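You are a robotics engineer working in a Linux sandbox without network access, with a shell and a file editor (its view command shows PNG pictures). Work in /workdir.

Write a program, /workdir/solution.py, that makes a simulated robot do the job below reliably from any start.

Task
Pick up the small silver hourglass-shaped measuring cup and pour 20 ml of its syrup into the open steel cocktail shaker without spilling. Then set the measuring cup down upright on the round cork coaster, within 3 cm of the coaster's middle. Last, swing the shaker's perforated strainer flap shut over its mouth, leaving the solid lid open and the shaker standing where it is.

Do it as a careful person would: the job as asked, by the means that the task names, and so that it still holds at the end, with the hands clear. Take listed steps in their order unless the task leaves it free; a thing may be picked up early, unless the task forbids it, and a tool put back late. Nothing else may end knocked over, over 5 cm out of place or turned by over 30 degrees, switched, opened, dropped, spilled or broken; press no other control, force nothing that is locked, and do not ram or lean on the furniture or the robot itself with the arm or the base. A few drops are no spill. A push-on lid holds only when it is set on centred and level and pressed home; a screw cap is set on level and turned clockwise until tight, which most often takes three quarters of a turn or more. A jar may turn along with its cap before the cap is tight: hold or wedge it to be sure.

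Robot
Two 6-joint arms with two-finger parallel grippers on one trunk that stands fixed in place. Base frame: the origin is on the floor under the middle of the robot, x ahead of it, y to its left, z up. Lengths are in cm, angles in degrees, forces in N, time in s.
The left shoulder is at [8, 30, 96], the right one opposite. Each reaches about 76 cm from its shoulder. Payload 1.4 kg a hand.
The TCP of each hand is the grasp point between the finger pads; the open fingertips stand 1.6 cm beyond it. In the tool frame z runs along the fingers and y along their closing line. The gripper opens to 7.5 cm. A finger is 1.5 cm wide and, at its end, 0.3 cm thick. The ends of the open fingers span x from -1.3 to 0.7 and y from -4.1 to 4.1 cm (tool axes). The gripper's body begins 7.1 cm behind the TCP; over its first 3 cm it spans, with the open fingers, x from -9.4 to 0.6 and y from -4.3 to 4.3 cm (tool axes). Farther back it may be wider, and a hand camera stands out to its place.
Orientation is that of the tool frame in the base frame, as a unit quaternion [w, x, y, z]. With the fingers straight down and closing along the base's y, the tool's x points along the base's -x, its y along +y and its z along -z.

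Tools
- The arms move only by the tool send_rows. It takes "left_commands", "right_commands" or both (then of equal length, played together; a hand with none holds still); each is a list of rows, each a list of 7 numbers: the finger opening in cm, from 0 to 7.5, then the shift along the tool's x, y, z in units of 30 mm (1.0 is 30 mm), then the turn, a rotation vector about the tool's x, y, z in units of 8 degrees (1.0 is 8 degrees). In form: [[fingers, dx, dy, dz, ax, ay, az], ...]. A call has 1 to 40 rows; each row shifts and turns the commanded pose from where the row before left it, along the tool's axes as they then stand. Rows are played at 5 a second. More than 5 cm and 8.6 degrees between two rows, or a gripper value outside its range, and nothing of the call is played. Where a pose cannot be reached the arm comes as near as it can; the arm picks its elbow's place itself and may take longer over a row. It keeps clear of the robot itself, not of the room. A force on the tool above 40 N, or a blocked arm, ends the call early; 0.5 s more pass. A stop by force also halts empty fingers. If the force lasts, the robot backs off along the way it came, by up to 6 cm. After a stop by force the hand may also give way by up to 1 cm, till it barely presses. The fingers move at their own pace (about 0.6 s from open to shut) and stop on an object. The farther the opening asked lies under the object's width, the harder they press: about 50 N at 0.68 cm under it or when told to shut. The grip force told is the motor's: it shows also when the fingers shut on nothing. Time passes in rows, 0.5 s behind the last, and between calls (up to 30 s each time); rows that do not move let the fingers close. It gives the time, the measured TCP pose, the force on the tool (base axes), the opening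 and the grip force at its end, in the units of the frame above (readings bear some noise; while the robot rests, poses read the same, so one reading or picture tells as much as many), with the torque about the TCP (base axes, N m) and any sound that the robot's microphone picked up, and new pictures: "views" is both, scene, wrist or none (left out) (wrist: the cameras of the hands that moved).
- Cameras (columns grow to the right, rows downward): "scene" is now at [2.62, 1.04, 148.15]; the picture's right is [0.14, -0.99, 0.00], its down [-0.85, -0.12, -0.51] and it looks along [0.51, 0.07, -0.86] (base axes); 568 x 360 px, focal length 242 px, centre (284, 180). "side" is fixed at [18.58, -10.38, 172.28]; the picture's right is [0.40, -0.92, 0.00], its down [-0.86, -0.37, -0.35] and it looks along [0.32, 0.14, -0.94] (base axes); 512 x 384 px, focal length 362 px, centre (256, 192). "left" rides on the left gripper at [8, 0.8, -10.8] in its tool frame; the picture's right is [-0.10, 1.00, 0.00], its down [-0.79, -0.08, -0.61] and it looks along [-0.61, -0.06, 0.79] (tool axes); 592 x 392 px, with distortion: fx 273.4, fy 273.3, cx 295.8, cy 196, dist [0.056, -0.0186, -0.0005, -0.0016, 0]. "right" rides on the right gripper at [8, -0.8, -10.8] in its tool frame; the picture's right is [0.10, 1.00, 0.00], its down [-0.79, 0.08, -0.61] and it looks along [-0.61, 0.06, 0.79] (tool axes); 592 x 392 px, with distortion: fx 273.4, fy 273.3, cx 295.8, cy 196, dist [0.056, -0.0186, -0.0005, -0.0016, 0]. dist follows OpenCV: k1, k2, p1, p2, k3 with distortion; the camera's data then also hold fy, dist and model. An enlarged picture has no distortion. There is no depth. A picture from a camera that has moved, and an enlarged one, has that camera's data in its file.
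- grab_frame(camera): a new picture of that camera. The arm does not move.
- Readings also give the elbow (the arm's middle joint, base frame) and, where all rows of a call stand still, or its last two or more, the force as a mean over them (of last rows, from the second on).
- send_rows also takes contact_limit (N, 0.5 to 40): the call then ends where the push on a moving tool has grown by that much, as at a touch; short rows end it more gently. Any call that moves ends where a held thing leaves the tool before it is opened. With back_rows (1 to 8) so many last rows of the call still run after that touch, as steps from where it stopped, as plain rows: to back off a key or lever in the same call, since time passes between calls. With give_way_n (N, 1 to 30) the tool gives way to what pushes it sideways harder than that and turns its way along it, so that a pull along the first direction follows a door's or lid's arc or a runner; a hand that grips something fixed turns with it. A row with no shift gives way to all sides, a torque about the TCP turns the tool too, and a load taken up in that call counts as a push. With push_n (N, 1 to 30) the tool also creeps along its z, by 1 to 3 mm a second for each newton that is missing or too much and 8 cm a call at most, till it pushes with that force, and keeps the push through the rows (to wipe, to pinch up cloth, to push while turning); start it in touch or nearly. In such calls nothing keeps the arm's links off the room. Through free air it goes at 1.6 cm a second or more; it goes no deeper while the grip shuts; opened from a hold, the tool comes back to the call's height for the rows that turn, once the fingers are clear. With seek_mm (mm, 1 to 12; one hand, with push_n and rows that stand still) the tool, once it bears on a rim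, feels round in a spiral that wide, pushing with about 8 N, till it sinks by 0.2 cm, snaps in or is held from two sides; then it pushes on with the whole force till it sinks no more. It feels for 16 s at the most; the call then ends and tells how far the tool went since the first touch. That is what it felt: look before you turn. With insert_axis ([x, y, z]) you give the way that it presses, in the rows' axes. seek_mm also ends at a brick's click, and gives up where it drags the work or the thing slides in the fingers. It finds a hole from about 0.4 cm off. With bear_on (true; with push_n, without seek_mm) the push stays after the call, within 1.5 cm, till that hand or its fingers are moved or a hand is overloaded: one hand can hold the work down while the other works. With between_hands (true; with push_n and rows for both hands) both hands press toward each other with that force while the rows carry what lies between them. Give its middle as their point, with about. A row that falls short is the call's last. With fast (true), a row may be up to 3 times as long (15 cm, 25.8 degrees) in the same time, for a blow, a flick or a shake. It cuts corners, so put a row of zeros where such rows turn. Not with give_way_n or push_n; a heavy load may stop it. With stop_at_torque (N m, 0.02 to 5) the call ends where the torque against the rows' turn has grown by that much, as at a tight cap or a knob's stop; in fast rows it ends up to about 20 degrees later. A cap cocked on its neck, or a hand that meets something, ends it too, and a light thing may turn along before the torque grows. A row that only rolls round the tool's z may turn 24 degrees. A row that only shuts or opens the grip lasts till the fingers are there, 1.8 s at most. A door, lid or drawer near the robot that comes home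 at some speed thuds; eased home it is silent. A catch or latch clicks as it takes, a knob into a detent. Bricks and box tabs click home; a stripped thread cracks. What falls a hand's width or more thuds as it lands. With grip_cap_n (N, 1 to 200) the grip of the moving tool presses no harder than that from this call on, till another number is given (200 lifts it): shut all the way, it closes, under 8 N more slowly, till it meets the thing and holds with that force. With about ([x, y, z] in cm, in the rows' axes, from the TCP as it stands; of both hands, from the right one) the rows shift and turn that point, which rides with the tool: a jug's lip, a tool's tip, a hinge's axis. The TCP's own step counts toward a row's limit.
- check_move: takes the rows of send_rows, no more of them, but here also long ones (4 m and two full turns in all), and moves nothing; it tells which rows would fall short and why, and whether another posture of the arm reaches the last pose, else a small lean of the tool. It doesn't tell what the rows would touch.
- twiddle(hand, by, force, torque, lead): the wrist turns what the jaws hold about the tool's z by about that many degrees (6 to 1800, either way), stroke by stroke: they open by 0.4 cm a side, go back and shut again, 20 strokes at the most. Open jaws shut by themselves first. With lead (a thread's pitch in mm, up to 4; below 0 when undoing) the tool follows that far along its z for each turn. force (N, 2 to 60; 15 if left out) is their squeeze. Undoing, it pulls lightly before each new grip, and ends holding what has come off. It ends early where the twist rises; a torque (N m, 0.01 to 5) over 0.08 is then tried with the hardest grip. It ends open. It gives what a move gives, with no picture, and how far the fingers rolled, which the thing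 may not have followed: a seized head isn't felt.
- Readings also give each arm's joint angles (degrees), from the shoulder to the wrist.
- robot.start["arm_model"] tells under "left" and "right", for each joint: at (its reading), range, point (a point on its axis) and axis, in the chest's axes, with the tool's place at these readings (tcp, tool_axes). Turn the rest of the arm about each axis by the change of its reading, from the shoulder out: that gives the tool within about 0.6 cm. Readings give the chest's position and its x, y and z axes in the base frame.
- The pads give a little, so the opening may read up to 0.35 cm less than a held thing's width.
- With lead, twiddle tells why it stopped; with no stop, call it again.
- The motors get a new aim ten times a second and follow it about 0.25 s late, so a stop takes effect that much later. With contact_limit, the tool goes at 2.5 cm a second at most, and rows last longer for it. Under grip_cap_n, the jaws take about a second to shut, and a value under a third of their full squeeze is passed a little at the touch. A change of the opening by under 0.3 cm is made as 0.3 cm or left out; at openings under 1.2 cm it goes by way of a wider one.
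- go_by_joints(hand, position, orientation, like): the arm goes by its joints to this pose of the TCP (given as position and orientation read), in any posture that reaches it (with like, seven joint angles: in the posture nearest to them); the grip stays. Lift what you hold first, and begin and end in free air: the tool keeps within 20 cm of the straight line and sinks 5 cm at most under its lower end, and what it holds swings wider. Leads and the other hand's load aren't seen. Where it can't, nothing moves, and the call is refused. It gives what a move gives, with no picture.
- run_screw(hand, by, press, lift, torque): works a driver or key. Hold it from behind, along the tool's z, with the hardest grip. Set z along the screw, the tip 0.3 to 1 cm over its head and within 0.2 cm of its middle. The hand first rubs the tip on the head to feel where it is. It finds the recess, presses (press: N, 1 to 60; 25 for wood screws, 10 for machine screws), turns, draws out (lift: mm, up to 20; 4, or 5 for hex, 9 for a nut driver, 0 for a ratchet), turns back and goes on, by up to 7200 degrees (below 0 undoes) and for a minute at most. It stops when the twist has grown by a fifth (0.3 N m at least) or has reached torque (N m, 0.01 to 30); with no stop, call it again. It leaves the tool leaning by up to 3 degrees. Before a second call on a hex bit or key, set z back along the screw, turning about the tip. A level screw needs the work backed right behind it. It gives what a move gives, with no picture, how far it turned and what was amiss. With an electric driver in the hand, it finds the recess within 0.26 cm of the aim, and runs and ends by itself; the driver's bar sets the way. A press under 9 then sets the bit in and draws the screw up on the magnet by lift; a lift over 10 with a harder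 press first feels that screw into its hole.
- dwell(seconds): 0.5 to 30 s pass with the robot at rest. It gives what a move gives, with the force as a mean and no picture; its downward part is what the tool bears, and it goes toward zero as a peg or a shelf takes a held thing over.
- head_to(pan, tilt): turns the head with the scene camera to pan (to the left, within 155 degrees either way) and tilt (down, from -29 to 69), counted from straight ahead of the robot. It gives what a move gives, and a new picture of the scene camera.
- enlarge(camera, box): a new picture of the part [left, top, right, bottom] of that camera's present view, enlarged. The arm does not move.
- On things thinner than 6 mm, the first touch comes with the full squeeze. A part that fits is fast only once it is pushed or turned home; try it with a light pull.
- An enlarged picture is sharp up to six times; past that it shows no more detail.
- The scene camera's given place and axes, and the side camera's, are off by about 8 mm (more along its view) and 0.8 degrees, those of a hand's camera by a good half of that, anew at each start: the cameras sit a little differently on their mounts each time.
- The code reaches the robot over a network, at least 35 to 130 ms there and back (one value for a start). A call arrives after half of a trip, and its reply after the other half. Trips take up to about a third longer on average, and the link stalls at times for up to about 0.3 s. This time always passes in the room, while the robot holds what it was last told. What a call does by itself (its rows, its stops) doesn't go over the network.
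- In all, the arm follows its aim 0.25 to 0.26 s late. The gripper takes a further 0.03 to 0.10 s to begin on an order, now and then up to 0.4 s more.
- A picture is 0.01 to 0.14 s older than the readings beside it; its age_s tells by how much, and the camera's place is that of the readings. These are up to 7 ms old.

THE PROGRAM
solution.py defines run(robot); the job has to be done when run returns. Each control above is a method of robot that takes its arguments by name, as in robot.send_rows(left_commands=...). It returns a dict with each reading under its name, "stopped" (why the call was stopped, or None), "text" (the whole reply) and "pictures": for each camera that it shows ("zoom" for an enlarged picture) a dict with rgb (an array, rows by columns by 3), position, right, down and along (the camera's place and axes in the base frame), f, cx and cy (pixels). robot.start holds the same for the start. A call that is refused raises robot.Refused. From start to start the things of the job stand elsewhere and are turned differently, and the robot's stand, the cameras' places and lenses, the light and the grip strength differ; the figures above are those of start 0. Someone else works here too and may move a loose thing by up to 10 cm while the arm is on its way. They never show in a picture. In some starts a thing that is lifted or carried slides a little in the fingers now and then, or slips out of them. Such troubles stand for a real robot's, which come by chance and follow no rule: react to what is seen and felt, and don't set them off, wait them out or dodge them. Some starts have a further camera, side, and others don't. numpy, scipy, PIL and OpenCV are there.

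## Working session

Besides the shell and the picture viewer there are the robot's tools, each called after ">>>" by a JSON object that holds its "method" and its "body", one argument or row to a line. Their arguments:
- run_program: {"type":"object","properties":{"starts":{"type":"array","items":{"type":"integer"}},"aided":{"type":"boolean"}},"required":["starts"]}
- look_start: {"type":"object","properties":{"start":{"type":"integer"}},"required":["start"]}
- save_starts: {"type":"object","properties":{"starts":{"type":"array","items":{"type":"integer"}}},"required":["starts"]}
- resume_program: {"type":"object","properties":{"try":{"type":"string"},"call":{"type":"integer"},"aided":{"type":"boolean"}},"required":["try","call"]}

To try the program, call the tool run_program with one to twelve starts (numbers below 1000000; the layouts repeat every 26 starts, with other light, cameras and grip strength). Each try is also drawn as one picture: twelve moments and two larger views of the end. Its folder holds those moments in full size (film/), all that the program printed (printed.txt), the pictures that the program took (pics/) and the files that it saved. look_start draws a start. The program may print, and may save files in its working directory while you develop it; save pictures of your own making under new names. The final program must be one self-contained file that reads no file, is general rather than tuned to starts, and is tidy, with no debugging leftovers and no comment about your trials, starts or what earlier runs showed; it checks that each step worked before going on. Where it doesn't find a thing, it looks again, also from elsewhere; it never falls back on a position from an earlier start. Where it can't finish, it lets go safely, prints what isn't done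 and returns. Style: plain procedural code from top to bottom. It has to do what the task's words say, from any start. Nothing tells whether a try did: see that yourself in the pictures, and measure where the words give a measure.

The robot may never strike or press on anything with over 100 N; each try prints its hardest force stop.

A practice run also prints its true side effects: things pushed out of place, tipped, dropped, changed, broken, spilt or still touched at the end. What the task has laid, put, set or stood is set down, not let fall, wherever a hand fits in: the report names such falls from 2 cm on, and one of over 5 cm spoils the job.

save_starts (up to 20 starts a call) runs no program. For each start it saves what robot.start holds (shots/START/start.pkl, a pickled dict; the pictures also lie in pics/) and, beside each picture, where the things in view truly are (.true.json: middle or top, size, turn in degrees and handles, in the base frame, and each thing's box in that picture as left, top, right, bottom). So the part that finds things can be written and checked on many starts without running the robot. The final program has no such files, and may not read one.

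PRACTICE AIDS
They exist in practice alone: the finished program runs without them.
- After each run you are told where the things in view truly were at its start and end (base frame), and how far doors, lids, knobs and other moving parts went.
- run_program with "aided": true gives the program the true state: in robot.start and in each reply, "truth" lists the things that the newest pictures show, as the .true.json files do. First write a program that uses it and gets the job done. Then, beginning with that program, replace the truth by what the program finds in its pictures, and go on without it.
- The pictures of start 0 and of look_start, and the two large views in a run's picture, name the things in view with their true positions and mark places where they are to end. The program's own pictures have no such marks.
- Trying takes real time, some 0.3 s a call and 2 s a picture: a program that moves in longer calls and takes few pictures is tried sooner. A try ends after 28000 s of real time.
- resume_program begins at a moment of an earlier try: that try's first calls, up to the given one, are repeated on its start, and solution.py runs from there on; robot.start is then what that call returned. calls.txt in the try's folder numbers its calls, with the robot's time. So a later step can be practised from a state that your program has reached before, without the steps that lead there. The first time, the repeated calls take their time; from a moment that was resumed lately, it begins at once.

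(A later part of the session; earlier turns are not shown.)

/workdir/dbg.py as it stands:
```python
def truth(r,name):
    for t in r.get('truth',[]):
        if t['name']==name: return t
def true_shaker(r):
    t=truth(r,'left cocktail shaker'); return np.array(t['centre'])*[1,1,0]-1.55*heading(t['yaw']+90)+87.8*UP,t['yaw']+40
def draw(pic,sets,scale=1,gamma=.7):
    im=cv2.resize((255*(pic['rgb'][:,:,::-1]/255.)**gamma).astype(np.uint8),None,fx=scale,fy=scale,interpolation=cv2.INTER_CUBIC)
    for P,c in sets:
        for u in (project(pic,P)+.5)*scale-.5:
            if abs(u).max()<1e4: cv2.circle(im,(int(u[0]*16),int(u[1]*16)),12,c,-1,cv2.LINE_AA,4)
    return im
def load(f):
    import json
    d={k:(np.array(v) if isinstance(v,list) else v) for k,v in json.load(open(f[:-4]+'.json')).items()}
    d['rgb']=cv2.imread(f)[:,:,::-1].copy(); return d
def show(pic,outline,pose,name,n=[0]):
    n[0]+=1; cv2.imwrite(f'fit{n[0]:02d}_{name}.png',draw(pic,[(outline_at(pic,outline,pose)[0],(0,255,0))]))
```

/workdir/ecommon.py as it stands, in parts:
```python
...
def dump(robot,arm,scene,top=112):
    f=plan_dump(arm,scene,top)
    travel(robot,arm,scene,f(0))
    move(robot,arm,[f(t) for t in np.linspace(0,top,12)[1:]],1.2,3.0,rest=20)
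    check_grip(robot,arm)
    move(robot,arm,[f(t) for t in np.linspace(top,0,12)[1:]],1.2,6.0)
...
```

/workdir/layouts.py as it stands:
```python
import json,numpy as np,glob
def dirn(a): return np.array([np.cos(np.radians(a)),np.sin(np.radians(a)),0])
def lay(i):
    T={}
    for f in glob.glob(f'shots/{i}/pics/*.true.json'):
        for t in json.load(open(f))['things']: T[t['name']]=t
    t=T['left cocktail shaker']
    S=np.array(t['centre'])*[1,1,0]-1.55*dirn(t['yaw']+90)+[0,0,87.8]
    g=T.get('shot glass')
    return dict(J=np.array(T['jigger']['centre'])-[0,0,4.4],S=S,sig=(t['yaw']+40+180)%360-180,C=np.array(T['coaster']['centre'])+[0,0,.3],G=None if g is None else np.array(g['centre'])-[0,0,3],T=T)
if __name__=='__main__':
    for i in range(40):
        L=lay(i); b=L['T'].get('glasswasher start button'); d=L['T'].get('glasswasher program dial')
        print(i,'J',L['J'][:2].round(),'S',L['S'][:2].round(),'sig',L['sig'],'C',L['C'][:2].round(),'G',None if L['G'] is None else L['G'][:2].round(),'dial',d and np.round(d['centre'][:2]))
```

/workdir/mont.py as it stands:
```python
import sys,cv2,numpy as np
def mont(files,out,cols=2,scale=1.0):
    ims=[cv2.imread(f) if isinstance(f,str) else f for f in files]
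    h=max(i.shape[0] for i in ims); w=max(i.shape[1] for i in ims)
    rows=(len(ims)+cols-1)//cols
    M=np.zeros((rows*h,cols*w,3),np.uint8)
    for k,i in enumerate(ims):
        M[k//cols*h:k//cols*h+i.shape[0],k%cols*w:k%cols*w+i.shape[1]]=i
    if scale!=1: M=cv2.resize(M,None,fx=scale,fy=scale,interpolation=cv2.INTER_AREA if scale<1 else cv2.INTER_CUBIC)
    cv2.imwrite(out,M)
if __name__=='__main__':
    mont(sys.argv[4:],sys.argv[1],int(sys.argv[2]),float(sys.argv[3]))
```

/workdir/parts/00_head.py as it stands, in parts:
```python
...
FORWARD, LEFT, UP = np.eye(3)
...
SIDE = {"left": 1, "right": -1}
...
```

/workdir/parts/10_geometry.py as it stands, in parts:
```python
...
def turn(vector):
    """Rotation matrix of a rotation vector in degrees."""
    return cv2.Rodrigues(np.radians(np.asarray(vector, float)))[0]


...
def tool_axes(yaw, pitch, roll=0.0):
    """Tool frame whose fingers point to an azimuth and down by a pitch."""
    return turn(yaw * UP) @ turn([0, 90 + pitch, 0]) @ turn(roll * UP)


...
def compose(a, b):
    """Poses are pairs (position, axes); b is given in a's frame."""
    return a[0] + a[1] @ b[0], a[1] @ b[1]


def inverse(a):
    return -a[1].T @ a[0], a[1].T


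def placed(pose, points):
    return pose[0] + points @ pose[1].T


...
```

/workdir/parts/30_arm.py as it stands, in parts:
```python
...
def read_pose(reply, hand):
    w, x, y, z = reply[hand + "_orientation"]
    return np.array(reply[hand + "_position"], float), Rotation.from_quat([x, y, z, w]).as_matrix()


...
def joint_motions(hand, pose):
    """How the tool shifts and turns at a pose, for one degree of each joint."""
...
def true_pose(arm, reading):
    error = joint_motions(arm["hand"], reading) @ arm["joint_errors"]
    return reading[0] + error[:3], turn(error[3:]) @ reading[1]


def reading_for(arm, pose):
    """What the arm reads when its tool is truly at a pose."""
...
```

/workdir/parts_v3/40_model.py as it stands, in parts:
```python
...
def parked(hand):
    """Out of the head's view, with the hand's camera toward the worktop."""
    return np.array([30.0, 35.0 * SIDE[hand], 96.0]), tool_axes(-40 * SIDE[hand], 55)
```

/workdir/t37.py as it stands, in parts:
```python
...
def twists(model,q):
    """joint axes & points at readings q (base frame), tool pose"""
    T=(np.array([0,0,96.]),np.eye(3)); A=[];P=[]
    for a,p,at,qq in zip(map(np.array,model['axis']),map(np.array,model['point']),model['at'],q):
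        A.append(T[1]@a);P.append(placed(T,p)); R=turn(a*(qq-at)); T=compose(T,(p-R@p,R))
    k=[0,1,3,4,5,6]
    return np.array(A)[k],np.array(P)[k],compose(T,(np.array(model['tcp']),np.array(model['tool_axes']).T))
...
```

```bash
cd /workdir; cat t37.py; cat dev.py; cat sm.py
```

```text
from dev import *
import gzip,re
def twists(model,q):
    """joint axes & points at readings q (base frame), tool pose"""
    T=(np.array([0,0,96.]),np.eye(3)); A=[];P=[]
    for a,p,at,qq in zip(map(np.array,model['axis']),map(np.array,model['point']),model['at'],q):
        A.append(T[1]@a);P.append(placed(T,p)); R=turn(a*(qq-at)); T=compose(T,(p-R@p,R))
    k=[0,1,3,4,5,6]
    return np.array(A)[k],np.array(P)[k],compose(T,(np.array(model['tcp']),np.array(model['tool_axes']).T))
def data(d):
    out={'left':[],'right':[]}
    for l in open(d+'/log.txt'):
        if ' rows ' in l:
            hand={'l':'left','r':'right'}[l.split()[2]]; q=np.array(re.search(r'q \[(.*?)\]',l).group(1).split(),float)
        if ' sight ' in l:
            name=l.split()[2]; qual=float(re.search(r'\] ([\d.]+) lean',l).group(1)); n=int(l.split('#')[1])
            pic,pose,prior,tr,t=pickle.load(gzip.open(d+'/sight%02d.pkl.gz'%n))
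            if name=='cup': j=tr['jigger']; true=(np.array(j['centre'])-4.4*UP,np.eye(3))
            else: p,a=true_shaker({'truth':list(tr.values())}); true=(p,turn(a*UP))
            out[hand].append((name,qual,q,pose,true,n))
    return out
if __name__=='__main__':
  for d in sys.argv[1:]:
    s=int(d.split('start')[1]); st=pickle.load(open('shots/%d/start.pkl'%s,'rb'))
    for hand,D in data(d).items():
        m=st['arm_model'][hand]; J=[];y=[]
        D=[x for x in D if x[1]>(.6 if x[0]=='cup' else .5)]
        if len(D)<3: continue
        for name,qual,q,pose,true,n in D:
            A,P,T=twists(m,q); X=pose[0]+(5*UP if name=='cup' else 0)
            w=turn_between(np.eye(3),true[1]@pose[1].T)
            J+= list(np.radians(np.cross(A,X-P)).T/.3)+list(A.T[:2]/1.); y+=list((placed(true,placed(inverse(pose),X))-X)/.3)+list(w[:2]/1.)
        J=np.array(J);y=np.array(y); dq=np.linalg.solve(J.T@J+np.eye(6)/16,J.T@y)
        r=(y-J@dq).reshape(-1,5)*[.3,.3,.3,1,1]; y=y.reshape(-1,5)*[.3,.3,.3,1,1]
        A,P,T=twists(m,m['at'])
        print(s,hand[0],len(D),'dq',dq.round(1),'raw',np.sqrt((y**2).mean(0)),'res',np.sqrt((r**2).mean(0)),'home',(np.radians(np.cross(A,T[0]-P)).T@dq).round(1),(A.T@dq).round(1))
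import glob,json,time,pickle,sys
exec(''.join(open(f).read() for f in sorted(glob.glob('parts/*.py'))))
exec(open('dbg.py').read())
def LOG(*a): pass
from layouts import lay
from mont import mont
def truth_scene(i):
    L=lay(i); d=L['T']['glasswasher program dial']; yaw=azimuth_of(d['axis'])
    F=turn(yaw*UP); c=np.array(d['centre'])*[1,1,0]+F@(turn(-45*UP)@np.array([54.6-28.3,5.6+8.4,0]))+72*UP
    sc=dict(top=(c+F@[0,-.4,0],F),shaker=(L['S'],turn(L['sig']*UP)),cup=(L['J'],np.eye(3)),coaster=(L['C'],np.eye(3)),opening=102.,offset=np.zeros(3),mishaps=[],view=dict(position=np.array([2.6,1,148.])))
    if L['G'] is not None: sc['glass']=(L['G'],np.eye(3))
    return sc
np.set_printoptions(precision=2,suppress=True,linewidth=170)
import glob,re,sys
for d in sorted(glob.glob('runs/%s_*'%sys.argv[1])):
    L=open(d+'/log.txt').read().split('\n')
    g=lambda k:[l for l in L if l.split()[1:2]==[k]]
    c=[l.split()[2] for l in g('content')]
    try: p='%.1f'%(float(c[0])-float(c[-1]))
    except: p='?'
    gl=[l for l in g('survey') if 'glass' in l and float(l.split()[-1])>.5]
    print(d[5:],'poured',p,c,'carry',[''.join(l.split()[2][0]+l.split()[3]+'/'+l.split()[5]) for l in g('carry')],'push',[l.split()[2][0]+l.split()[3] for l in g('push')],'open',[l.split()[2] for l in g('opening')],'glass',len(gl),'reach',sum('out of reach' in l for l in L),'|',*[l for l in g('TROUBLE')])
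```

View /workdir/runs/029_start4454/fit35_grip.jpg

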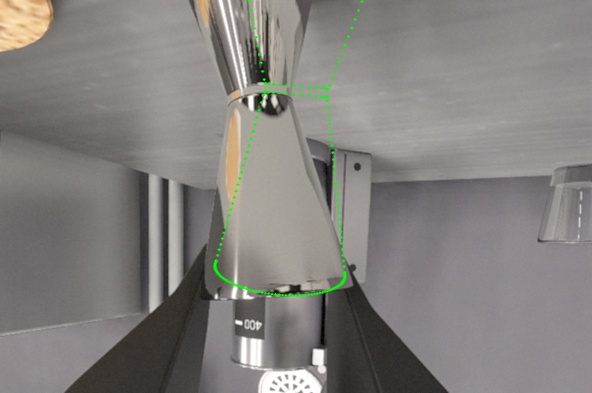

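```bash
cd /workdir; export OMP_NUM_THREADS=1; cat > t63.py <<'E'
# dataset: for each sight: reading pose, q, true tool pose
from dev import *
import gzip,re,os
from t37 import twists
def data(d):
    s=int(d.split('start')[1]); st=pickle.load(open('shots/%d/start.pkl'%(s%26),'rb'))
    err={h:np.zeros(6) for h in SIDE}; out=[]; Q={}
    for l in open(d+'/log.txt'):
        if ' rows ' in l:
            hand={'l':'left','r':'right'}[l.split()[2]]; Q[hand]=np.array(re.search(r'q \[(.*?)\]',l).group(1).split(),float)
        if ' calibrate ' in l:
            h=l.split()[2]; v=[np.array(x.split(),float) for x in re.findall(r'\[(.*?)\]',l)]
            if float(re.search(r'\] ([\d.]+) lean',l).group(1))>.3:
                err[h]=np.linalg.inv(joint_motions(h,read_pose(st,h)))[:,3:]@v[0]
        if ' sight ' in l:
            name=l.split()[2]; qual=float(re.search(r'\] ([\d.]+) lean',l).group(1)); n=int(l.split('#')[1])
            pic,pose,prior,tr,t=pickle.load(gzip.open(d+'/sight%02d.pkl.gz'%n))
            if len(prior)<4 or not tr: continue
            if name=='cup':
                if 'jigger' not in tr: continue
                j=tr['jigger']; true=(np.array(j['centre'])-4.4*UP,np.eye(3))
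            else: p,a=true_shaker({'truth':list(tr.values())}); true=(p,turn(a*UP))
            tool=prior[3]; read=reading_for(dict(hand=hand,joint_errors=err[hand]),tool)
            rel=compose(inverse(tool),pose)   # thing in tool frame
            out.append(dict(run=d,layout=s%26,hand=hand,name=name,qual=qual,q=Q[hand],read=read,rel=rel,true=true,n=n,err=err[hand],tool=tool))
    return out
if __name__=='__main__':
    D=[]
    for d in sorted(glob.glob('runs/02[5-9]_*')):
        try: D+=data(d)
        except Exception as e: print(d,e)
    pickle.dump(D,open('sights.pkl','wb')); print(len(D))
    import collections; print(sorted(collections.Counter((x['layout'],x['hand'][0]) for x in D).items()))
E
python3 t63.py
```

```text
694
[((0, 'l'), 33), ((0, 'r'), 15), ((1, 'l'), 8), ((1, 'r'), 5), ((2, 'l'), 39), ((2, 'r'), 12), ((3, 'l'), 26), ((3, 'r'), 12), ((4, 'l'), 23), ((4, 'r'), 9), ((5, 'l'), 30), ((5, 'r'), 18), ((6, 'l'), 11), ((6, 'r'), 2), ((7, 'l'), 14), ((7, 'r'), 2), ((8, 'l'), 56), ((8, 'r'), 19), ((9, 'l'), 10), ((9, 'r'), 6), ((10, 'l'), 10), ((10, 'r'), 3), ((11, 'l'), 10), ((11, 'r'), 6), ((12, 'l'), 10), ((12, 'r'), 6), ((13, 'l'), 15), ((13, 'r'), 18), ((14, 'l'), 8), ((14, 'r'), 8), ((15, 'l'), 10), ((15, 'r'), 3), ((16, 'l'), 26), ((16, 'r'), 12), ((17, 'l'), 26), ((17, 'r'), 6), ((18, 'l'), 17), ((18, 'r'), 8), ((19, 'l'), 2), ((19, 'r'), 17), ((20, 'l'), 10), ((20, 'r'), 3), ((21, 'l'), 24), ((21, 'r'), 10), ((22, 'l'), 11), ((22, 'r'), 7), ((23, 'l'), 10), ((23, 'r'), 6), ((24, 'l'), 8), ((24, 'r'), 21), ((25, 'l'), 10), ((25, 'r'), 3)]
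```

```bash
cd /workdir; export OMP_NUM_THREADS=1; cat > t64.py <<'E'
from dev import *
from t37 import twists
from scipy.optimize import least_squares
D=[x for x in pickle.load(open('sights.pkl','rb')) if x['qual']>(.6 if x['name']=='cup' else .5)]
M={}
def model(l,h):
    if (l,h) not in M: M[l,h]=pickle.load(open('shots/%d/start.pkl'%l,'rb'))['arm_model'][h]
    return M[l,h]
def full(d): return np.r_[d[:2],0,d[2:]]
def tool_true(m,q,read,d):
    return compose(read,compose(inverse(twists(m,q)[2]),twists(m,q+full(d))[2]))
def res(x,tool):
    o=compose(tool,x['rel']); X=np.array([0,0,5. if x['name']=='cup' else 0])
    return np.r_[placed(o,X)-placed(x['true'],X),np.degrees(o[1][:2,2])]
W=1/np.array([.3,.3,.3,1,1])
if __name__=='__main__':
  print(model(8,'right'))
  for l in range(26):
    for h in SIDE:
        S=[x for x in D if x['layout']==l and x['hand']==h]
        if len(S)<8: continue
        m=model(l,h)
        f=lambda d: np.concatenate([res(x,tool_true(m,x['q'],x['read'],d))*W for x in S]+[d/6])
        d=least_squares(f,np.zeros(6)).x
        r=np.array([res(x,tool_true(m,x['q'],x['read'],d)) for x in S]); r0=np.array([res(x,x['read']) for x in S]); r1=np.array([res(x,x['tool']) for x in S])
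        T0=twists(m,np.array(m['at']))[2]; T1=twists(m,np.array(m['at'])+full(d))[2]
        rms=lambda r:np.sqrt((r**2).mean(0)).round(1)
        print(l,h[0],len(S),'d',d.round(1),'cal',S[0]['err'].round(1),'raw',rms(r0),'now',rms(r1),'fit',rms(r),'home',(T1[0]-T0[0]).round(1))
E
python3 t64.py
```

```text
{'at': [-0.31, 26.28, 0.0, 93.32, 59.61, 89.54, -0.39], 'range': [[-148.0, 173.0], [-88.0, 118.0], [0.0, 0.0], [2.0, 175.0], [-88.0, 88.0], [2.0, 178.0], [-118.0, 118.0]], 'point': [[6.0, -30.0, -4.09], [8.0, -30.01, 0.0], [8.0, -30.01, 0.0], [19.69, -30.07, 23.67], [43.95, -30.2, 16.79], [48.01, -30.23, 9.44], [44.11, -30.18, 5.86]], 'axis': [[0.0, 0.0, 1.0], [0.0054, 1.0, 0.0], [0.0, 0.0, 0.0], [0.0054, 1.0, 0.0], [0.0054, 1.0, 0.0], [-0.9999, 0.0054, -0.0138], [0.0139, 0.0079, -0.9999]], 'slides': [False, False, False, False, False, False, False], 'tcp': [39.89, -30.08, -7.3], 'tool_axes': [[-0.9999, -0.0015, -0.0139], [-0.0016, 1.0, 0.0079], [0.0139, 0.0079, -0.9999]]}
0 l 28 d [-1.9  1.2 -1.4  2.5 -3.7  1.1] cal [ 1.3  3.  -3.8  4.   2.8  0.2] raw [0.4 0.6 1.1 2.9 2.9] now [0.7 0.4 0.6 0.8 1.7] fit [0.2 0.3 0.2 0.8 1. ] home [-0.4 -0.   0. ]
0 r 14 d [-1.1  1.1 -0.6  1.  -1.1 -0.6] cal [-0.4  1.5 -2.   2.1 -0.7  0.1] raw [0.3 0.6 0.7 1.3 1.3] now [0.3 0.6 0.3 1.1 1. ] fit [0.1 0.3 0.2 0.9 0.8] home [-0.2 -0.4 -0.3]
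1 l 8 d [ 0.8 -1.9  2.3 -1.7  1.6 -4.7] cal [-1.3 -3.1  4.  -4.2 -2.1  2.2] raw [0.8 0.5 0.5 3.9 3.5] now [0.7 1.  1.2 1.3 2.2] fit [0.5 0.2 0.2 0.5 0.9] home [-0.3  0.4  0.1]
2 l 29 d [-1.2  2.5 -3.2  5.1 -1.4 -1.8] cal [ 0.4  4.2 -5.4  5.7  1.3  1.6] raw [0.4 0.9 2.1 3.3 3.1] now [0.4 1.  0.7 0.7 1.5] fit [0.2 0.4 0.3 0.7 1.5] home [-0.7  0.4  0.1]
2 r 12 d [-1.1  1.8 -1.   0.5 -0.4  2.3] cal [ 0.1  1.3 -1.6  1.7  0.8  2.5] raw [0.3 0.5 0.9 3.3 0.9] now [0.2 0.5 0.2 0.4 1.3] fit [0.1 0.2 0.2 0.4 0.9] home [ 0.1 -0.3 -0.6]
3 l 13 d [ 0.5  0.5 -0.6  1.5  1.8 -1.3] cal [-1.5  2.2 -2.8  3.  -2.8  0.7] raw [0.3 0.5 0.7 1.3 2.7] now [0.5 0.9 0.4 0.6 0.4] fit [0.2 0.2 0.1 0.7 0.5] home [-0.4  0.3  0.1]
3 r 12 d [-0.2 -0.3  1.  -1.9 -0.9  0.3] cal [-0.9 -0.8  1.1 -1.1 -1.9 -0.1] raw [0.2 0.2 0.3 1.2 1.7] now [0.2 0.3 0.3 1.4 0.9] fit [0.2 0.1 0.1 1.1 1. ] home [ 0.3  0.2 -0.3]
4 l 22 d [-1.   1.9 -3.1  4.5 -1.7 -0.2] cal [-0.3  3.6 -4.7  4.9 -0.5  0.1] raw [0.5 0.5 1.2 3.3 1.7] now [0.4 0.6 0.8 0.7 1.7] fit [0.2 0.2 0.2 0.6 1. ] home [-0.5  0.1  0.4]
4 r 9 d [-0.6  1.4 -1.8  2.3  0.3  0.3] cal [ 0.6  0.2 -0.3  0.3  2.1  3.2] raw [0.5 0.6 0.9 1.8 1.5] now [0.5 0.7 0.4 0.7 1.3] fit [0.2 0.3 0.1 0.4 1. ] home [-0.2 -0.4  0. ]
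5 l 24 d [-1.2  0.2  0.   0.9 -0.9  6. ] cal [ 1.2  2.7 -3.5  3.7  1.5 -3.9] raw [0.5 0.5 0.8 2.5 5.2] now [0.7 0.5 0.5 2.2 2.7] fit [0.2 0.3 0.1 1.3 1.3] home [-0.4 -0.1 -0. ]
5 r 15 d [ 0.1 -0.9  1.9 -2.4  0.7  2.8] cal [-0.4 -1.7  2.2 -2.3  0.1  3.6] raw [0.3 0.4 0.3 1.  1.3] now [0.2 0.2 0.6 0.9 1.2] fit [0.2 0.2 0.2 0.6 1. ] home [ 0.1  0.1 -0.3]
6 l 11 d [-0.6  2.4 -4.   5.2 -0.7  0.1] cal [ 0.4  3.  -4.   4.2  0.7 -0.6] raw [0.5 0.6 1.2 3.9 2.1] now [0.3 0.6 0.5 0.9 1.1] fit [0.4 0.6 0.2 1.  1. ] home [-0.3  0.1  0.5]
7 l 12 d [-0.8 -0.6  1.  -0.8 -1.6  0.3] cal [ 0.4  1.4 -1.8  1.9  1.   1.3] raw [0.3 0.4 0.5 0.8 1.8] now [0.6 0.4 0.8 1.  2.3] fit [0.3 0.4 0.1 0.7 1.1] home [-0.2 -0.  -0.1]
8 l 38 d [-0.3  1.4 -2.1  2.8 -0.1 -2.9] cal [-0.4  1.9 -2.5  2.6 -0.2  2.3] raw [0.5 0.4 0.8 1.6 2.8] now [0.3 0.6 0.3 0.9 0.9] fit [0.2 0.2 0.1 0.7 0.8] home [-0.2  0.3  0.2]
8 r 8 d [-3.3  6.5 -8.4 12.7 -0.6 -0.9] cal [ -0.3  10.  -13.   13.7  -1.3  -2.3] raw [1.7 3.2 5.5 6.8 8.7] now [1.3 3.9 0.7 1.1 0.6] fit [0.4 0.7 0.4 1.2 0.4] home [-1.7 -1.7  0.5]
9 l 9 d [-1.1  1.5 -2.   3.  -1.6  0.1] cal [ 0.3  2.9 -3.8  4.   0.6  0.1] raw [0.2 0.7 0.9 2.6 1.8] now [0.4 0.7 0.7 1.  1.6] fit [0.2 0.4 0.2 0.9 1.5] home [-0.4  0.1  0.1]
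10 l 10 d [ 0.3 -1.6  1.7 -0.9  0.8 -0.7] cal [-0.3 -1.1  1.5 -1.5 -0.6  0.5] raw [0.4 0.3 0.5 1.9 0.9] now [0.4 0.3 0.1 1.4 0.7] fit [0.3 0.3 0.1 1.3 0.7] home [-0.3  0.1  0.2]
12 l 10 d [ 0.4  0.9 -1.2  1.6  0.9 -3.7] cal [-1.8  2.  -2.6  2.8 -2.9  2.5] raw [0.4 0.6 0.6 2.  3.7] now [0.4 0.7 0.5 1.3 1.2] fit [0.2 0.3 0.2 0.6 0.9] home [-0.2  0.3  0. ]
13 l 10 d [-0.8 -2.5  4.  -4.  -2.8  1.7] cal [ 1.3 -2.8  3.6 -3.8  2.6 -0.2] raw [1.  0.4 1.5 1.5 3.6] now [1.1 0.5 0.6 1.1 1.6] fit [0.6 0.3 0.2 0.8 1. ] home [-0.2 -0.5 -0.3]
13 r 14 d [ 0.2 -0.3  1.4 -2.6 -0.1 -4.9] cal [ 0.6 -2.4  3.1 -3.2  0.5 -2.3] raw [0.5 0.3 0.5 4.6 2.4] now [0.5 0.4 1.3 1.4 2. ] fit [0.2 0.2 0.2 1.1 0.9] home [ 0.4 -0.2 -0.5]
14 l 8 d [ 0.5  3.1 -4.2  5.1  1.1 -3.3] cal [-2.1  2.4 -3.1  3.3 -4.2  0.5] raw [0.8 0.4 1.8 2.4 3.5] now [0.4 0.8 0.6 1.8 1.9] fit [0.3 0.4 0.3 1.4 1.8] home [-0.2  0.3  0.2]
14 r 8 d [ 0.6 -0.5  1.3 -2.   0.7 -1.8] cal [ 0.4 -1.8  2.3 -2.5  0.7 -0.5] raw [0.2 0.3 0.3 2.7 0.7] now [0.2 0.3 0.7 0.7 1. ] fit [0.2 0.3 0.1 0.6 0.5] home [ 0.2  0.  -0.3]
15 l 9 d [-0.7  1.5 -2.1  2.9 -1.4 -3.3] cal [ 0.5  2.1 -2.7  2.8  2.   3.5] raw [0.4 0.7 0.8 2.7 3.7] now [0.2 0.4 0.3 0.8 1.3] fit [0.2 0.3 0.2 0.7 1.3] home [-0.3  0.2  0.1]
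16 l 16 d [-0.6  0.  -0.2  0.7 -1.5 -1.9] cal [ 0.4  0.2 -0.3  0.3  1.7  3. ] raw [0.2 0.3 0.3 1.8 1.6] now [0.3 0.3 0.2 1.4 1.3] fit [0.2 0.2 0.1 1.3 1.1] home [-0.2  0.   0.1]
16 r 11 d [ 0.7 -1.9  3.8 -6.2 -1.  -1.2] cal [-0.1 -5.3  6.8 -7.2  0.1  1.2] raw [0.5 0.8 1.3 3.8 3.1] now [0.8 0.8 1.3 0.9 1.2] fit [0.3 0.2 0.1 0.7 0.7] home [ 0.8  0.6 -0.7]
17 l 26 d [-1.8  2.1 -3.1  4.8 -2.9  1.9] cal [ 1.1  6.2 -8.   8.5  2.3 -0.1] raw [0.4 0.7 1.3 5.1 2.7] now [0.7 0.7 1.3 1.6 2. ] fit [0.2 0.4 0.2 1.3 1.1] home [-0.6  0.1  0.3]
18 l 12 d [-1.4  1.1 -1.3  2.5 -2.2 -1.8] cal [ 0.1  3.1 -4.   4.2  0.9  2.4] raw [0.5 0.6 0.8 0.7 1.7] now [0.5 1.  0.7 0.3 1.2] fit [0.3 0.2 0.1 0.4 0.6] home [-0.5  0.3  0. ]
19 r 13 d [ 0.1 -0.8  1.6 -2.5 -0.1 -0.3] cal [ 0.2 -2.1  2.7 -2.8  0.3  0.1] raw [0.2 0.1 0.6 2.  1.7] now [0.2 0.2 0.7 0.8 1.5] fit [0.2 0.2 0.1 0.9 1.4] home [ 0.3  0.1 -0.3]
20 l 9 d [-0.4  0.3 -0.3  0.  -1.5 -5.5] cal [-0.6 -0.8  1.1 -1.2 -0.2  3.8] raw [0.4 0.7 0.6 3.1 3.6] now [0.3 0.7 0.7 1.6 1.3] fit [0.2 0.3 0.2 1.1 1. ] home [ 0.1  0.2 -0.1]
21 l 16 d [ 0.1 -0.2  1.2 -2.  -0.5 -0.3] cal [-0.1 -0.5  0.7 -0.7  0.1  0.8] raw [0.2 0.3 0.4 1.2 1.1] now [0.2 0.5 0.5 0.9 1. ] fit [0.2 0.3 0.2 1.  0.8] home [ 0.2 -0.2 -0.5]
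21 r 10 d [ 1.4  0.9 -1.2  1.2  3.9 -0.2] cal [ 1.2  0.  -0.   0.   2.8  0.9] raw [0.3 0.4 0.6 1.6 3.6] now [0.3 0.4 0.2 1.4 2. ] fit [0.2 0.3 0.2 0.9 0.8] home [ 0.  -0.3  0. ]
22 l 9 d [ 0.5 -0.1  0.7 -1.4  1.4 -0.2] cal [-0.4 -0.1  0.1 -0.1 -0.9 -0. ] raw [0.2 0.2 0.2 1.4 1.1] now [0.1 0.2 0.1 1.1 0.8] fit [0.1 0.1 0.1 0.7 0.8] home [ 0.2  0.2 -0.3]
24 l 8 d [ 1.1 -0.9  0.9  0.2  2.5 -2.1] cal [-1.2 -1.2  1.2 -1.3 -1.5  0.9] raw [0.4 0.2 0.4 2.1 2.2] now [0.3 0.6 0.7 0.8 2. ] fit [0.3 0.2 0.2 0.7 1.1] home [-0.5  0.4  0.1]
24 r 17 d [-0.8  2.2 -2.6  3.9 -0.5 -1. ] cal [-0.3  3.5 -4.6  4.8 -0.9 -1. ] raw [0.5 0.9 1.6 2.9 2.5] now [0.5 0.9 0.3 0.9 1.4] fit [0.4 0.5 0.3 0.9 0.8] home [-0.5 -0.4  0. ]
25 l 10 d [-0.5 -0.  -0.2  1.1 -1.1 -0.2] cal [ 0.4  1.1 -1.4  1.5  1.   0.8] raw [0.3 0.2 0.2 0.8 1.2] now [0.4 0.2 0.4 0.7 1. ] fit [0.1 0.1 0.1 0.8 0.9] home [-0.3 -0.   0.2]
```

```bash
cd /workdir; export OMP_NUM_THREADS=1; cat > t65.py <<'E'
from dev import *
from scipy.optimize import least_squares, minimize
D=[x for x in pickle.load(open('sights.pkl','rb')) if x['qual']>(.6 if x['name']=='cup' else .5)]
W=1/np.array([.3,.3,.25,1.1,1.1])
arms={}
for x in D:
    h=x['hand']; J=joint_motions(h,x['read']); o=compose(x['read'],x['rel']); X=np.array([0,0,5. if x['name']=='cup' else 0])
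    P=placed(o,X); r=np.r_[P-placed(x['true'],X),np.degrees(o[1][:2,2])]
    Jp=J[:3]+np.radians(np.cross(J[3:].T,P-x['read'][0])).T; Ja=np.cross(J[3:].T,o[1][:,2]).T[:2]
    arms.setdefault((x['layout'],h),[]).append((np.vstack([Jp,Ja]),-r))
A={}
for k,v in arms.items():
    if len(v)<3: continue
    w=min(1,np.sqrt(12/len(v)))
    A[k]=(np.vstack([J*W[:,None] for J,_ in v])*w,np.hstack([r*W for _,r in v])*w,np.array([J for J,_ in v]),np.array([r for _,r in v]))
def basis(h,par):
    x,y,z,yaw,pitch,roll=par; s=SIDE[h]
    return np.linalg.inv(joint_motions(h,(np.array([x,y*s,z]),tool_axes(yaw*s,pitch,roll*s))))[:,3:]
def total(par,show=False):
    t=0
    for (l,h),(J,y,JJ,rr) in sorted(A.items()):
        B=basis(h,par); G=J@B; w=np.linalg.solve(G.T@G+np.eye(3)/16,G.T@y); c=((y-G@w)**2).sum(); t+=c
        if show: print(l,h[0],len(rr),w.round(1),np.sqrt(((rr-JJ@B@w)**2).mean(0)).round(1),round(c))
    return t
if __name__=='__main__':
    print('n',sum(len(v[1]) for v in A.values()),'start',total([39.8,30,88.5,0,90,0]))
    print('free',sum(((y-J@np.linalg.solve(J.T@J+np.eye(6)/36,J.T@y))**2).sum() for J,y,_,_ in A.values()))
    for p0 in [39.8,30,88.5,0,90,0],[50,10,80,0,70,0],[50,10,80,-20,90,0]:
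        r=minimize(total,p0,method='Nelder-Mead',options=dict(maxfev=700,initial_simplex=np.array(p0)+np.vstack([np.zeros(6),np.diag([6,8,6,15,12,15])]))); print(r.x.round(1),r.fun)
    total(r.x,True)
E
python3 t65.py
```

```text
n 2790 start 3906.2713382698594
free 1629.5825551193457
[ -0.8  13.4 133.7  46.  162.5 -85. ] 2285.9374943685384
[ -9.3  43.7  62.6  33.9  14.8 -24.4] 2434.20777915166Traceback (most recent call last):
  File "/workdir/t65.py", line 29, in <module>
    r=minimize(total,p0,method='Nelder-Mead',options=dict(maxfev=700,initial_simplex=np.array(p0)+np.vstack([np.zeros(6),np.diag([6,8,6,15,12,15])]))); print(r.x.round(1),r.fun)
    res = _minimize_neldermead(fun, x0, args, callback, bounds=bounds,
                               **options)
    fsim[k] = func(sim[k])
              ~~~~^^^^^^^^
    fx = function(np.copy(x), *(wrapper_args + args))
  File "/workdir/t65.py", line 22, in total
    B=basis(h,par); G=J@B; w=np.linalg.solve(G.T@G+np.eye(3)/16,G.T@y); c=((y-G@w)**2).sum(); t+=c
                             ~~~~~~~~~~~~~~~^^^^^^^^^^^^^^^^^^^^^^^^^^
    r = gufunc(a, b, signature=signature)
    raise LinAlgError("Singular matrix")
numpy.linalg.LinAlgError: Singular matrix
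```

```bash
cd /workdir; export OMP_NUM_THREADS=1; cat > t66.py <<'E'
from t65 import *
MIR={'left':np.ones(6),'right':np.array([-1,1,1,1,-1,-1.])}
mu=np.zeros(6); S=np.eye(6)*9
for it in range(400):
    ms=[];Cs=[]
    for (l,h),(J,y,_,_) in A.items():
        G=J*MIR[h]; C=np.linalg.inv(G.T@G+np.linalg.inv(S)); ms.append(C@(G.T@y+np.linalg.solve(S,mu))); Cs.append(C)
    ms=np.array(ms); mu=ms.mean(0); S=(ms-mu).T@(ms-mu)/len(ms)+np.mean(Cs,0)
print('mu',mu); print(S); w,V=np.linalg.eigh(S); print(np.sqrt(w)); print(V.T)
print('cost',sum(((y-J*MIR[h]@m)**2).sum() for ((l,h),(J,y,_,_)),m in zip(A.items(),ms)))
for name,pose in dict(start=(np.array([39.8,30,88.5]),tool_axes(0,90)),park=parked('left'),work=(np.array([50,10,78.]),tool_axes(-20,30)),down=(np.array([50,10,78.]),tool_axes(0,90))).items():
    J=joint_motions('left',pose); print(name,'mean',J@mu,'sd',np.sqrt(np.diag(J@S@J.T)))
J=joint_motions('left',parked('left'))[3:]; K=S@J.T@np.linalg.inv(J@S@J.T+np.eye(3)*.3); print(K); print(mu-K@J@mu)
pickle.dump((mu,S,dict(zip(A,ms))),open('em.pkl','wb'))
E
python3 t66.py
```

```text
mu [ 0.42  0.38 -0.14  0.44  0.55  0.67]
[[ 0.84  0.69 -0.96  1.7   1.15 -0.68]
 [ 0.69  1.79 -2.64  3.9   0.27  0.09]
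 [-0.96 -2.64  4.13 -6.27 -0.25 -0.09]
 [ 1.7   3.9  -6.27 10.01  0.6  -0.31]
 [ 1.15  0.27 -0.25  0.6   2.44 -0.75]
 [-0.68  0.09 -0.09 -0.31 -0.75  4.93]]
[0.05 0.29 0.53 1.58 2.3  3.99]
[[-0.5   0.51  0.63  0.27  0.17 -0.02]
 [ 0.76  0.33  0.43  0.03 -0.36  0.06]
 [-0.05  0.73 -0.4  -0.55  0.02 -0.06]
 [-0.34 -0.01 -0.07  0.08 -0.87 -0.36]
 [-0.19  0.05 -0.08  0.02 -0.3   0.93]
 [-0.14 -0.32  0.5  -0.79 -0.06  0.03]]
cost 1709.502665695613
start mean [-0.16  0.14 -0.13 -0.55  0.69 -0.25] sd [0.46 0.32 0.3  1.56 2.43 2.67]
park mean [-0.06  0.02 -0.06 -0.47  0.16 -0.29] sd [0.48 0.23 0.35 2.23 2.34 2.11]
work mean [-0.03  0.29 -0.39  0.6   0.54 -0.39] sd [0.26 0.43 1.03 2.23 2.42 1.39]
down mean [-0.14  0.32 -0.21 -0.24  0.84 -0.25] sd [0.59 0.71 0.3  1.58 2.42 2.67]
[[-0.41  0.03 -0.1 ]
 [-0.23  0.49 -0.33]
 [ 0.31 -0.8   0.5 ]
 [-0.52  1.23 -0.69]
 [-0.85 -0.34 -0.22]
 [-0.11  0.13 -1.1 ]]
[ 0.2   0.1   0.28 -0.2   0.14  0.28]
```

```bash
cd /workdir; export OMP_NUM_THREADS=1; cat > t67.py <<'E'
from t65 import *
MIR={'left':np.ones(6),'right':np.array([-1,1,1,1,-1,-1.])}
def em(skip=None):
    S=np.eye(6)*9
    for it in range(150):
        ms=[];Cs=[]
        for (l,h),(J,y,_,_) in A.items():
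            if (l,h)==skip: continue
            G=J*MIR[h]; C=np.linalg.inv(G.T@G+np.linalg.inv(S)); ms.append(C@(G.T@y)); Cs.append(C)
        ms=np.array(ms); S=ms.T@ms/len(ms)+np.mean(Cs,0)
    return S
def ev(S,noise,show=False):
    Jl=joint_motions('left',parked('left'))[3:]; K=S@Jl.T@np.linalg.inv(Jl@S@Jl.T+np.eye(3)*noise**2)
    R={}
    for x in D:
        h=x['hand']; Jp=joint_motions(h,parked(h))[3:]; tw=Jp@x['err']*([1,1,1] if h=='left' else [-1,1,-1])
        e=MIR[h]*(K@tw); tool=true_pose(dict(hand=h,joint_errors=e),x['read']); out=[]
        for t in x['tool'],tool:
            o=compose(t,x['rel']); X=np.array([0,0,5. if x['name']=='cup' else 0]); out.append(np.r_[placed(o,X)-placed(x['true'],X),np.degrees(o[1][:2,2])])
        R.setdefault((x['layout'],h),[]).append(out)
    rms={k:np.sqrt((np.array(v)**2).mean(0)) for k,v in R.items()}
    if show:
        for k in sorted(rms): print(k,len(R[k]),rms[k][0].round(1),rms[k][1].round(1))
    print(noise,'all',*np.sqrt(np.mean([v**2 for v in rms.values()],0)),'8r',rms[8,'right'][1])
    return K
S=em((8,'right')); ev(S,.5)
S=em()
for n in 0,.5,.8,1.2,1.6: ev(S,n)
print(ev(S,.8,True))
E
python3 t67.py
```

```text
0.5 all [0.46 0.76 0.63 1.16 1.38] [0.35 0.49 0.45 1.16 1.41] 8r [0.56 1.89 0.67 1.34 1.18]
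0 all [0.46 0.76 0.63 1.16 1.38] [0.35 0.51 0.52 1.19 1.59] 8r [0.41 1.   0.37 1.91 3.59]
0.5 all [0.46 0.76 0.63 1.16 1.38] [0.34 0.49 0.48 1.17 1.51] 8r [0.45 1.18 0.31 1.52 2.26]
0.8 all [0.46 0.76 0.63 1.16 1.38] [0.34 0.48 0.46 1.18 1.46] 8r [0.54 1.41 0.85 1.42 0.78]
1.2 all [0.46 0.76 0.63 1.16 1.38] [0.35 0.49 0.49 1.24 1.52] 8r [0.71 1.75 1.66 1.95 1.56]
1.6 all [0.46 0.76 0.63 1.16 1.38] [0.36 0.51 0.56 1.33 1.66] 8r [0.86 2.03 2.36 2.7  3.25]
(0, 'left') 28 [0.7 0.4 0.6 0.8 1.7] [0.3 0.3 0.4 0.7 1.8]
(0, 'right') 14 [0.3 0.6 0.3 1.1 1. ] [0.2 0.4 0.3 1.  1. ]
(1, 'left') 8 [0.7 1.  1.2 1.3 2.2] [0.7 1.4 0.8 1.3 2.4]
(1, 'right') 4 [0.3 0.3 0.4 1.4 0.8] [0.3 0.2 0.3 1.3 1.1]
(2, 'left') 29 [0.4 1.  0.7 0.7 1.5] [0.2 0.4 0.5 0.8 1.5]
(2, 'right') 12 [0.2 0.5 0.2 0.4 1.3] [0.3 0.3 0.4 0.5 1.2]
(3, 'left') 13 [0.5 0.9 0.4 0.6 0.4] [0.4 0.3 0.2 0.7 0.5]
(3, 'right') 12 [0.2 0.3 0.3 1.4 0.9] [0.2 0.1 0.2 1.2 1. ]
(4, 'left') 22 [0.4 0.6 0.8 0.7 1.7] [0.3 0.4 0.4 0.6 1.8]
(4, 'right') 9 [0.5 0.7 0.4 0.7 1.3] [0.4 0.6 0.5 0.6 1.2]
(5, 'left') 24 [0.7 0.5 0.5 2.2 2.7] [0.4 0.3 0.3 2.3 3.2]
(5, 'right') 15 [0.2 0.2 0.6 0.9 1.2] [0.2 0.4 0.5 1.  1.1]
(6, 'left') 11 [0.3 0.6 0.5 0.9 1.1] [0.5 0.6 0.1 1.2 1.1]
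(6, 'right') 2 [0.2 0.2 0.1 0.4 0.3] [0.4 0.5 0.2 0.5 0.5]
(7, 'left') 12 [0.6 0.4 0.8 1.  2.3] [0.4 0.3 0.7 0.9 2.2]
(7, 'right') 2 [0.6 0.3 0.  0.7 0.6] [0.6 0.2 0.2 0.4 0.8]
(8, 'left') 38 [0.3 0.6 0.3 0.9 0.9] [0.3 0.2 0.2 0.9 0.9]
(8, 'right') 8 [1.3 3.9 0.7 1.1 0.6] [0.5 1.4 0.9 1.4 0.8]
(9, 'left') 9 [0.4 0.7 0.7 1.  1.6] [0.1 0.5 0.4 0.8 1.7]
(9, 'right') 6 [0.3 0.5 0.3 0.8 1.5] [0.3 0.5 0.3 0.8 1.6]
(10, 'left') 10 [0.4 0.3 0.1 1.4 0.7] [0.5 0.4 0.2 1.3 0.7]
(10, 'right') 3 [0.2 0.5 0.9 0.3 1. ] [0.4 0.6 0.7 0.3 1. ]
(11, 'left') 3 [0.6 0.7 0.5 0.4 0.4] [0.4 0.3 0.2 0.7 0.5]
(11, 'right') 6 [0.4 0.3 0.7 1.5 1.4] [0.2 0.3 0.5 1.5 1.8]
(12, 'left') 10 [0.4 0.7 0.5 1.3 1.2] [0.3 0.4 0.3 1.  1.1]
(12, 'right') 6 [0.3 0.2 0.7 0.6 0.6] [0.1 0.5 0.5 0.8 0.6]
(13, 'left') 10 [1.1 0.5 0.6 1.1 1.6] [0.9 0.6 0.2 0.6 1.5]
(13, 'right') 14 [0.5 0.4 1.3 1.4 2. ] [0.4 0.8 1.  1.6 2.2]
(14, 'left') 8 [0.4 0.8 0.6 1.8 1.9] [0.3 0.5 0.7 1.7 1.8]
(14, 'right') 8 [0.2 0.3 0.7 0.7 1. ] [0.2 0.3 0.5 0.9 1. ]
(15, 'left') 9 [0.2 0.4 0.3 0.8 1.3] [0.2 0.3 0.2 1.1 1.4]
(15, 'right') 3 [0.3 0.3 1.2 1.3 1.4] [0.1 0.3 0.8 1.3 2. ]
(16, 'left') 16 [0.3 0.3 0.2 1.4 1.3] [0.3 0.3 0.2 1.5 1.2]
(16, 'right') 11 [0.8 0.8 1.3 0.9 1.2] [0.3 0.4 0.6 1.2 1.3]
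(17, 'left') 26 [0.7 0.7 1.3 1.6 2. ] [0.2 0.6 0.8 1.4 2.3]
(17, 'right') 6 [0.5 0.9 0.3 2.1 1.4] [0.3 0.5 0.5 2.1 1.3]
(18, 'left') 12 [0.5 1.  0.7 0.3 1.2] [0.4 0.3 0.4 0.4 1.1]
(18, 'right') 5 [0.5 0.2 0.2 0.8 1.2] [0.2 0.4 0.2 0.8 1.5]
(19, 'left') 2 [0.1 0.4 0.4 0.8 0.8] [0.2 0.5 0.3 0.7 0.8]
(19, 'right') 13 [0.2 0.2 0.7 0.8 1.5] [0.1 0.4 0.3 0.8 1.5]
(20, 'left') 9 [0.3 0.7 0.7 1.6 1.3] [0.4 0.7 0.7 1.7 1.5]
(20, 'right') 3 [0.3 0.1 0.  0.3 0.4] [0.2 0.1 0.1 0.3 0.9]
(21, 'left') 16 [0.2 0.5 0.5 0.9 1. ] [0.2 0.3 0.4 0.9 0.9]
(21, 'right') 10 [0.3 0.4 0.2 1.4 2. ] [0.3 0.3 0.3 1.6 2.1]
(22, 'left') 9 [0.1 0.2 0.1 1.1 0.8] [0.1 0.2 0.1 1.2 0.8]
(22, 'right') 7 [0.3 0.2 0.5 2.  1.3] [0.2 0.2 0.3 2.1 1.3]
(23, 'left') 7 [0.4 0.2 0.3 1.4 1.8] [0.4 0.4 0.2 1.4 1.8]
(23, 'right') 6 [0.3 0.3 0.6 2.1 1.8] [0.2 0.5 0.4 2.3 1.8]
(24, 'left') 8 [0.3 0.6 0.7 0.8 2. ] [0.4 0.3 0.3 0.8 1.8]
(24, 'right') 17 [0.5 0.9 0.3 0.9 1.4] [0.4 0.4 0.5 1.  1.3]
(25, 'left') 10 [0.4 0.2 0.4 0.7 1. ] [0.2 0.2 0.3 0.7 1.1]
(25, 'right') 3 [0.4 0.1 0.7 1.1 0.9] [0.1 0.3 0.5 1.2 1. ]
0.8 all [0.46 0.76 0.63 1.16 1.38] [0.34 0.48 0.46 1.18 1.46] 8r [0.54 1.41 0.85 1.42 0.78]
[[-0.4   0.04 -0.1 ]
 [-0.22  0.46 -0.29]
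 [ 0.21 -0.74  0.35]
 [-0.43  1.13 -0.52]
 [-0.77 -0.3  -0.19]
 [-0.1   0.1  -1.03]]
```

```bash
cd /workdir; export OMP_NUM_THREADS=1; cat >> t67.py <<'E'
print(ev(S,.5).round(2).tolist())
E
python3 t67.py | tail -2; cat > t68.py <<'E'
import glob,re,numpy as np
for d in sorted(glob.glob('runs/02[4-9]_*')):
    seq=[];cur=None
    for l in open(d+'/log.txt'):
        w=l.split()
        if len(w)<2: continue
        if w[1] in('carry','waist'): cur=[w[1][0]+w[2][0]]; seq.append(cur)
        if w[1]=='grip' and cur is not None:
            p,z=[np.array(x.split(),float) for x in re.findall(r'\[(.*?)\]',l)[:2]]; q=float(re.search(r'\] ([\d.]+) lean',l).group(1))
            cur.append((-p@z,np.degrees(np.arcsin(-z[2])),q))
        if w[1]=='TROUBLE' and cur is not None: cur.append(' '.join(w[2:8]))
    for s in seq:
        h=[x for x in s[1:] if isinstance(x,tuple)]
        if h and (np.ptp([x[0] for x in h])>.45 or np.ptp([x[1] for x in h])>6 or (s[0][0]=='c' and h[0][0]>6.5) or len(h)<len(s)-1):
            print(d[5:],s[0],*[x if isinstance(x,str) else '%.1f/%.0f%s'%(x[0],x[1],'?' if x[2]<.43 else '') for x in s[1:]])
E
python3 t68.py
```

```text
0.5 all [0.46 0.76 0.63 1.16 1.38] [0.34 0.49 0.48 1.17 1.51] 8r [0.45 1.18 0.31 1.52 2.26]
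[[-0.46, 0.03, -0.15], [-0.25, 0.5, -0.36], [0.24, -0.81, 0.44], [-0.49, 1.24, -0.67], [-0.9, -0.35, -0.27], [-0.19, 0.14, -1.19]]
024_start11 wl 2.6/20 2.5/20 2.5/21 2.5/20 2.5/20 2.5/21 2.5/20 2.5/21 2.9/13
024_start24 wl 2.4/21 2.4/21 2.4/21 2.4/21 the left arm didn't get through: 2.4/20
024_start6 wl 2.5/19 2.6/16 2.6/14 2.5/16 2.5/16 2.5/15 2.5/15 2.5/16 2.7/10
024_start8 wl 2.5/20 2.5/19 2.5/19 2.5/19 2.5/19 2.5/19 2.5/20 2.5/19 3.0/6
024_start8 cl 6.1/29 6.0/29 6.0/29 6.0/29 6.0/29 6.0/29 6.0/30 6.0/31 the left arm didn't get through: the left arm didn't get through: the right arm didn't get through: the right arm didn't get through: the right arm didn't get through:
025_start0 wl 2.6/21 2.6/18 2.9/16 2.9/16 2.9/13 2.9/14 2.9/14 2.9/14 3.0/10
025_start16 wl 2.6/20 2.6/7? the cup has shifted in the 3.0/19?
025_start16 wl 2.8/14 2.8/14 2.8/14 2.8/14 2.7/16 2.7/16 2.7/16 2.7/16 2.6/9
025_start16 cr 5.9/30 6.0/27 5.9/28 7.9/29 the cup slides in the fingers
025_start18 wl 2.7/17 2.8/19 2.9/13 2.8/13 2.9/13 2.9/13 2.9/14 2.9/14 3.0/6
025_start18 cr 6.0/31 5.9/31 7.6/34 the cup slides in the fingers
025_start2 cr 6.1/30 6.1/31 6.1/30 the shaker has gone from before the shaker has gone from before the shaker has gone from before the shaker has gone from before the shaker has gone from before the shaker has gone from before the shaker has gone from before the shaker has gone from before the shaker has gone from before
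025_start5 wl 2.6/18 2.9/10 3.0/2 3.0/3 3.0/2 2.9/1 3.1/-4 3.1/-4 3.0/-2
025_start5 cl 6.1/31 6.0/35 6.0/33 6.0/33 6.0/32 5.7/44 5.9/33 5.9/33 5.9/33 5.9/33 5.8/33
025_start8 wl 2.5/22 2.5/21 2.5/21 2.5/21 2.5/22 2.5/21 2.5/20 2.4/17 2.8/11
026_start10 cr 5.9/30 6.8/35 6.8/35 6.8/35 6.8/35
026_start12 wl 2.7/20 2.7/22 2.7/21 2.7/19 2.7/20 2.8/15 2.7/16 2.7/16 2.9/12
026_start18 wl 2.5/18 2.6/13 2.7/12 2.7/12 2.7/12 2.7/13 2.6/14 2.7/13 2.7/11
026_start18 cr 7.0/33 7.1/31 7.2/30
026_start20 wl 2.5/23 2.5/22 2.5/22 2.5/22 2.5/22 2.4/19 2.4/19 2.4/19 2.7/17
026_start20 cr 5.7/29 6.5/31 6.6/31 6.5/30 6.6/30 6.6/30 6.5/30
026_start4 wl 2.6/22 2.7/22 2.7/22 2.6/22 2.7/22 2.7/22 2.7/22 2.7/22 2.6/21 the glass has been moved 2.7/22
026_start7 wl 2.4/20 2.6/17 2.7/10 2.9/10 2.9/9 3.0/9 2.9/9 2.9/9 3.0/2
026_start8 wl 2.5/16 2.5/16 2.5/16 2.7/11 2.7/12 2.7/12 2.8/11 2.8/11 3.0/5 the left arm didn't get through:
026_start8 wl 2.6/16 3.7/14 3.6/13 the cup slides toward the fingertips 3.5/13
027_start1087 wl 2.1/26 2.4/20 2.4/20 2.4/19 2.3/19 2.3/19 2.3/19 2.3/18 2.3/17
027_start292 wl 2.6/20 2.6/21 2.6/20 2.7/17 2.6/17 2.7/17 2.7/17 2.7/17 3.0/10
027_start533 wl 2.5/18 2.5/17 2.7/16 2.4/16 2.5/17 2.5/17 2.5/17 2.5/17 the left arm didn't get through: the left arm didn't get through: 2.5/17
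029_start4004 wl 3.4/7 3.5/7 3.5/2 3.5/2 3.4/-2 3.3/-2 3.4/-3 3.4/-3 3.4/-5 the left arm didn't get through:
029_start4454 cr 6.7/30 7.4/29 7.4/29 7.3/29 7.4/30 9.1/11? the cup has shifted in the
029_start4555 wl 2.6/17 2.7/12 2.8/10 2.8/9 2.9/9 2.8/9 2.8/9 2.8/9 2.8/9
```

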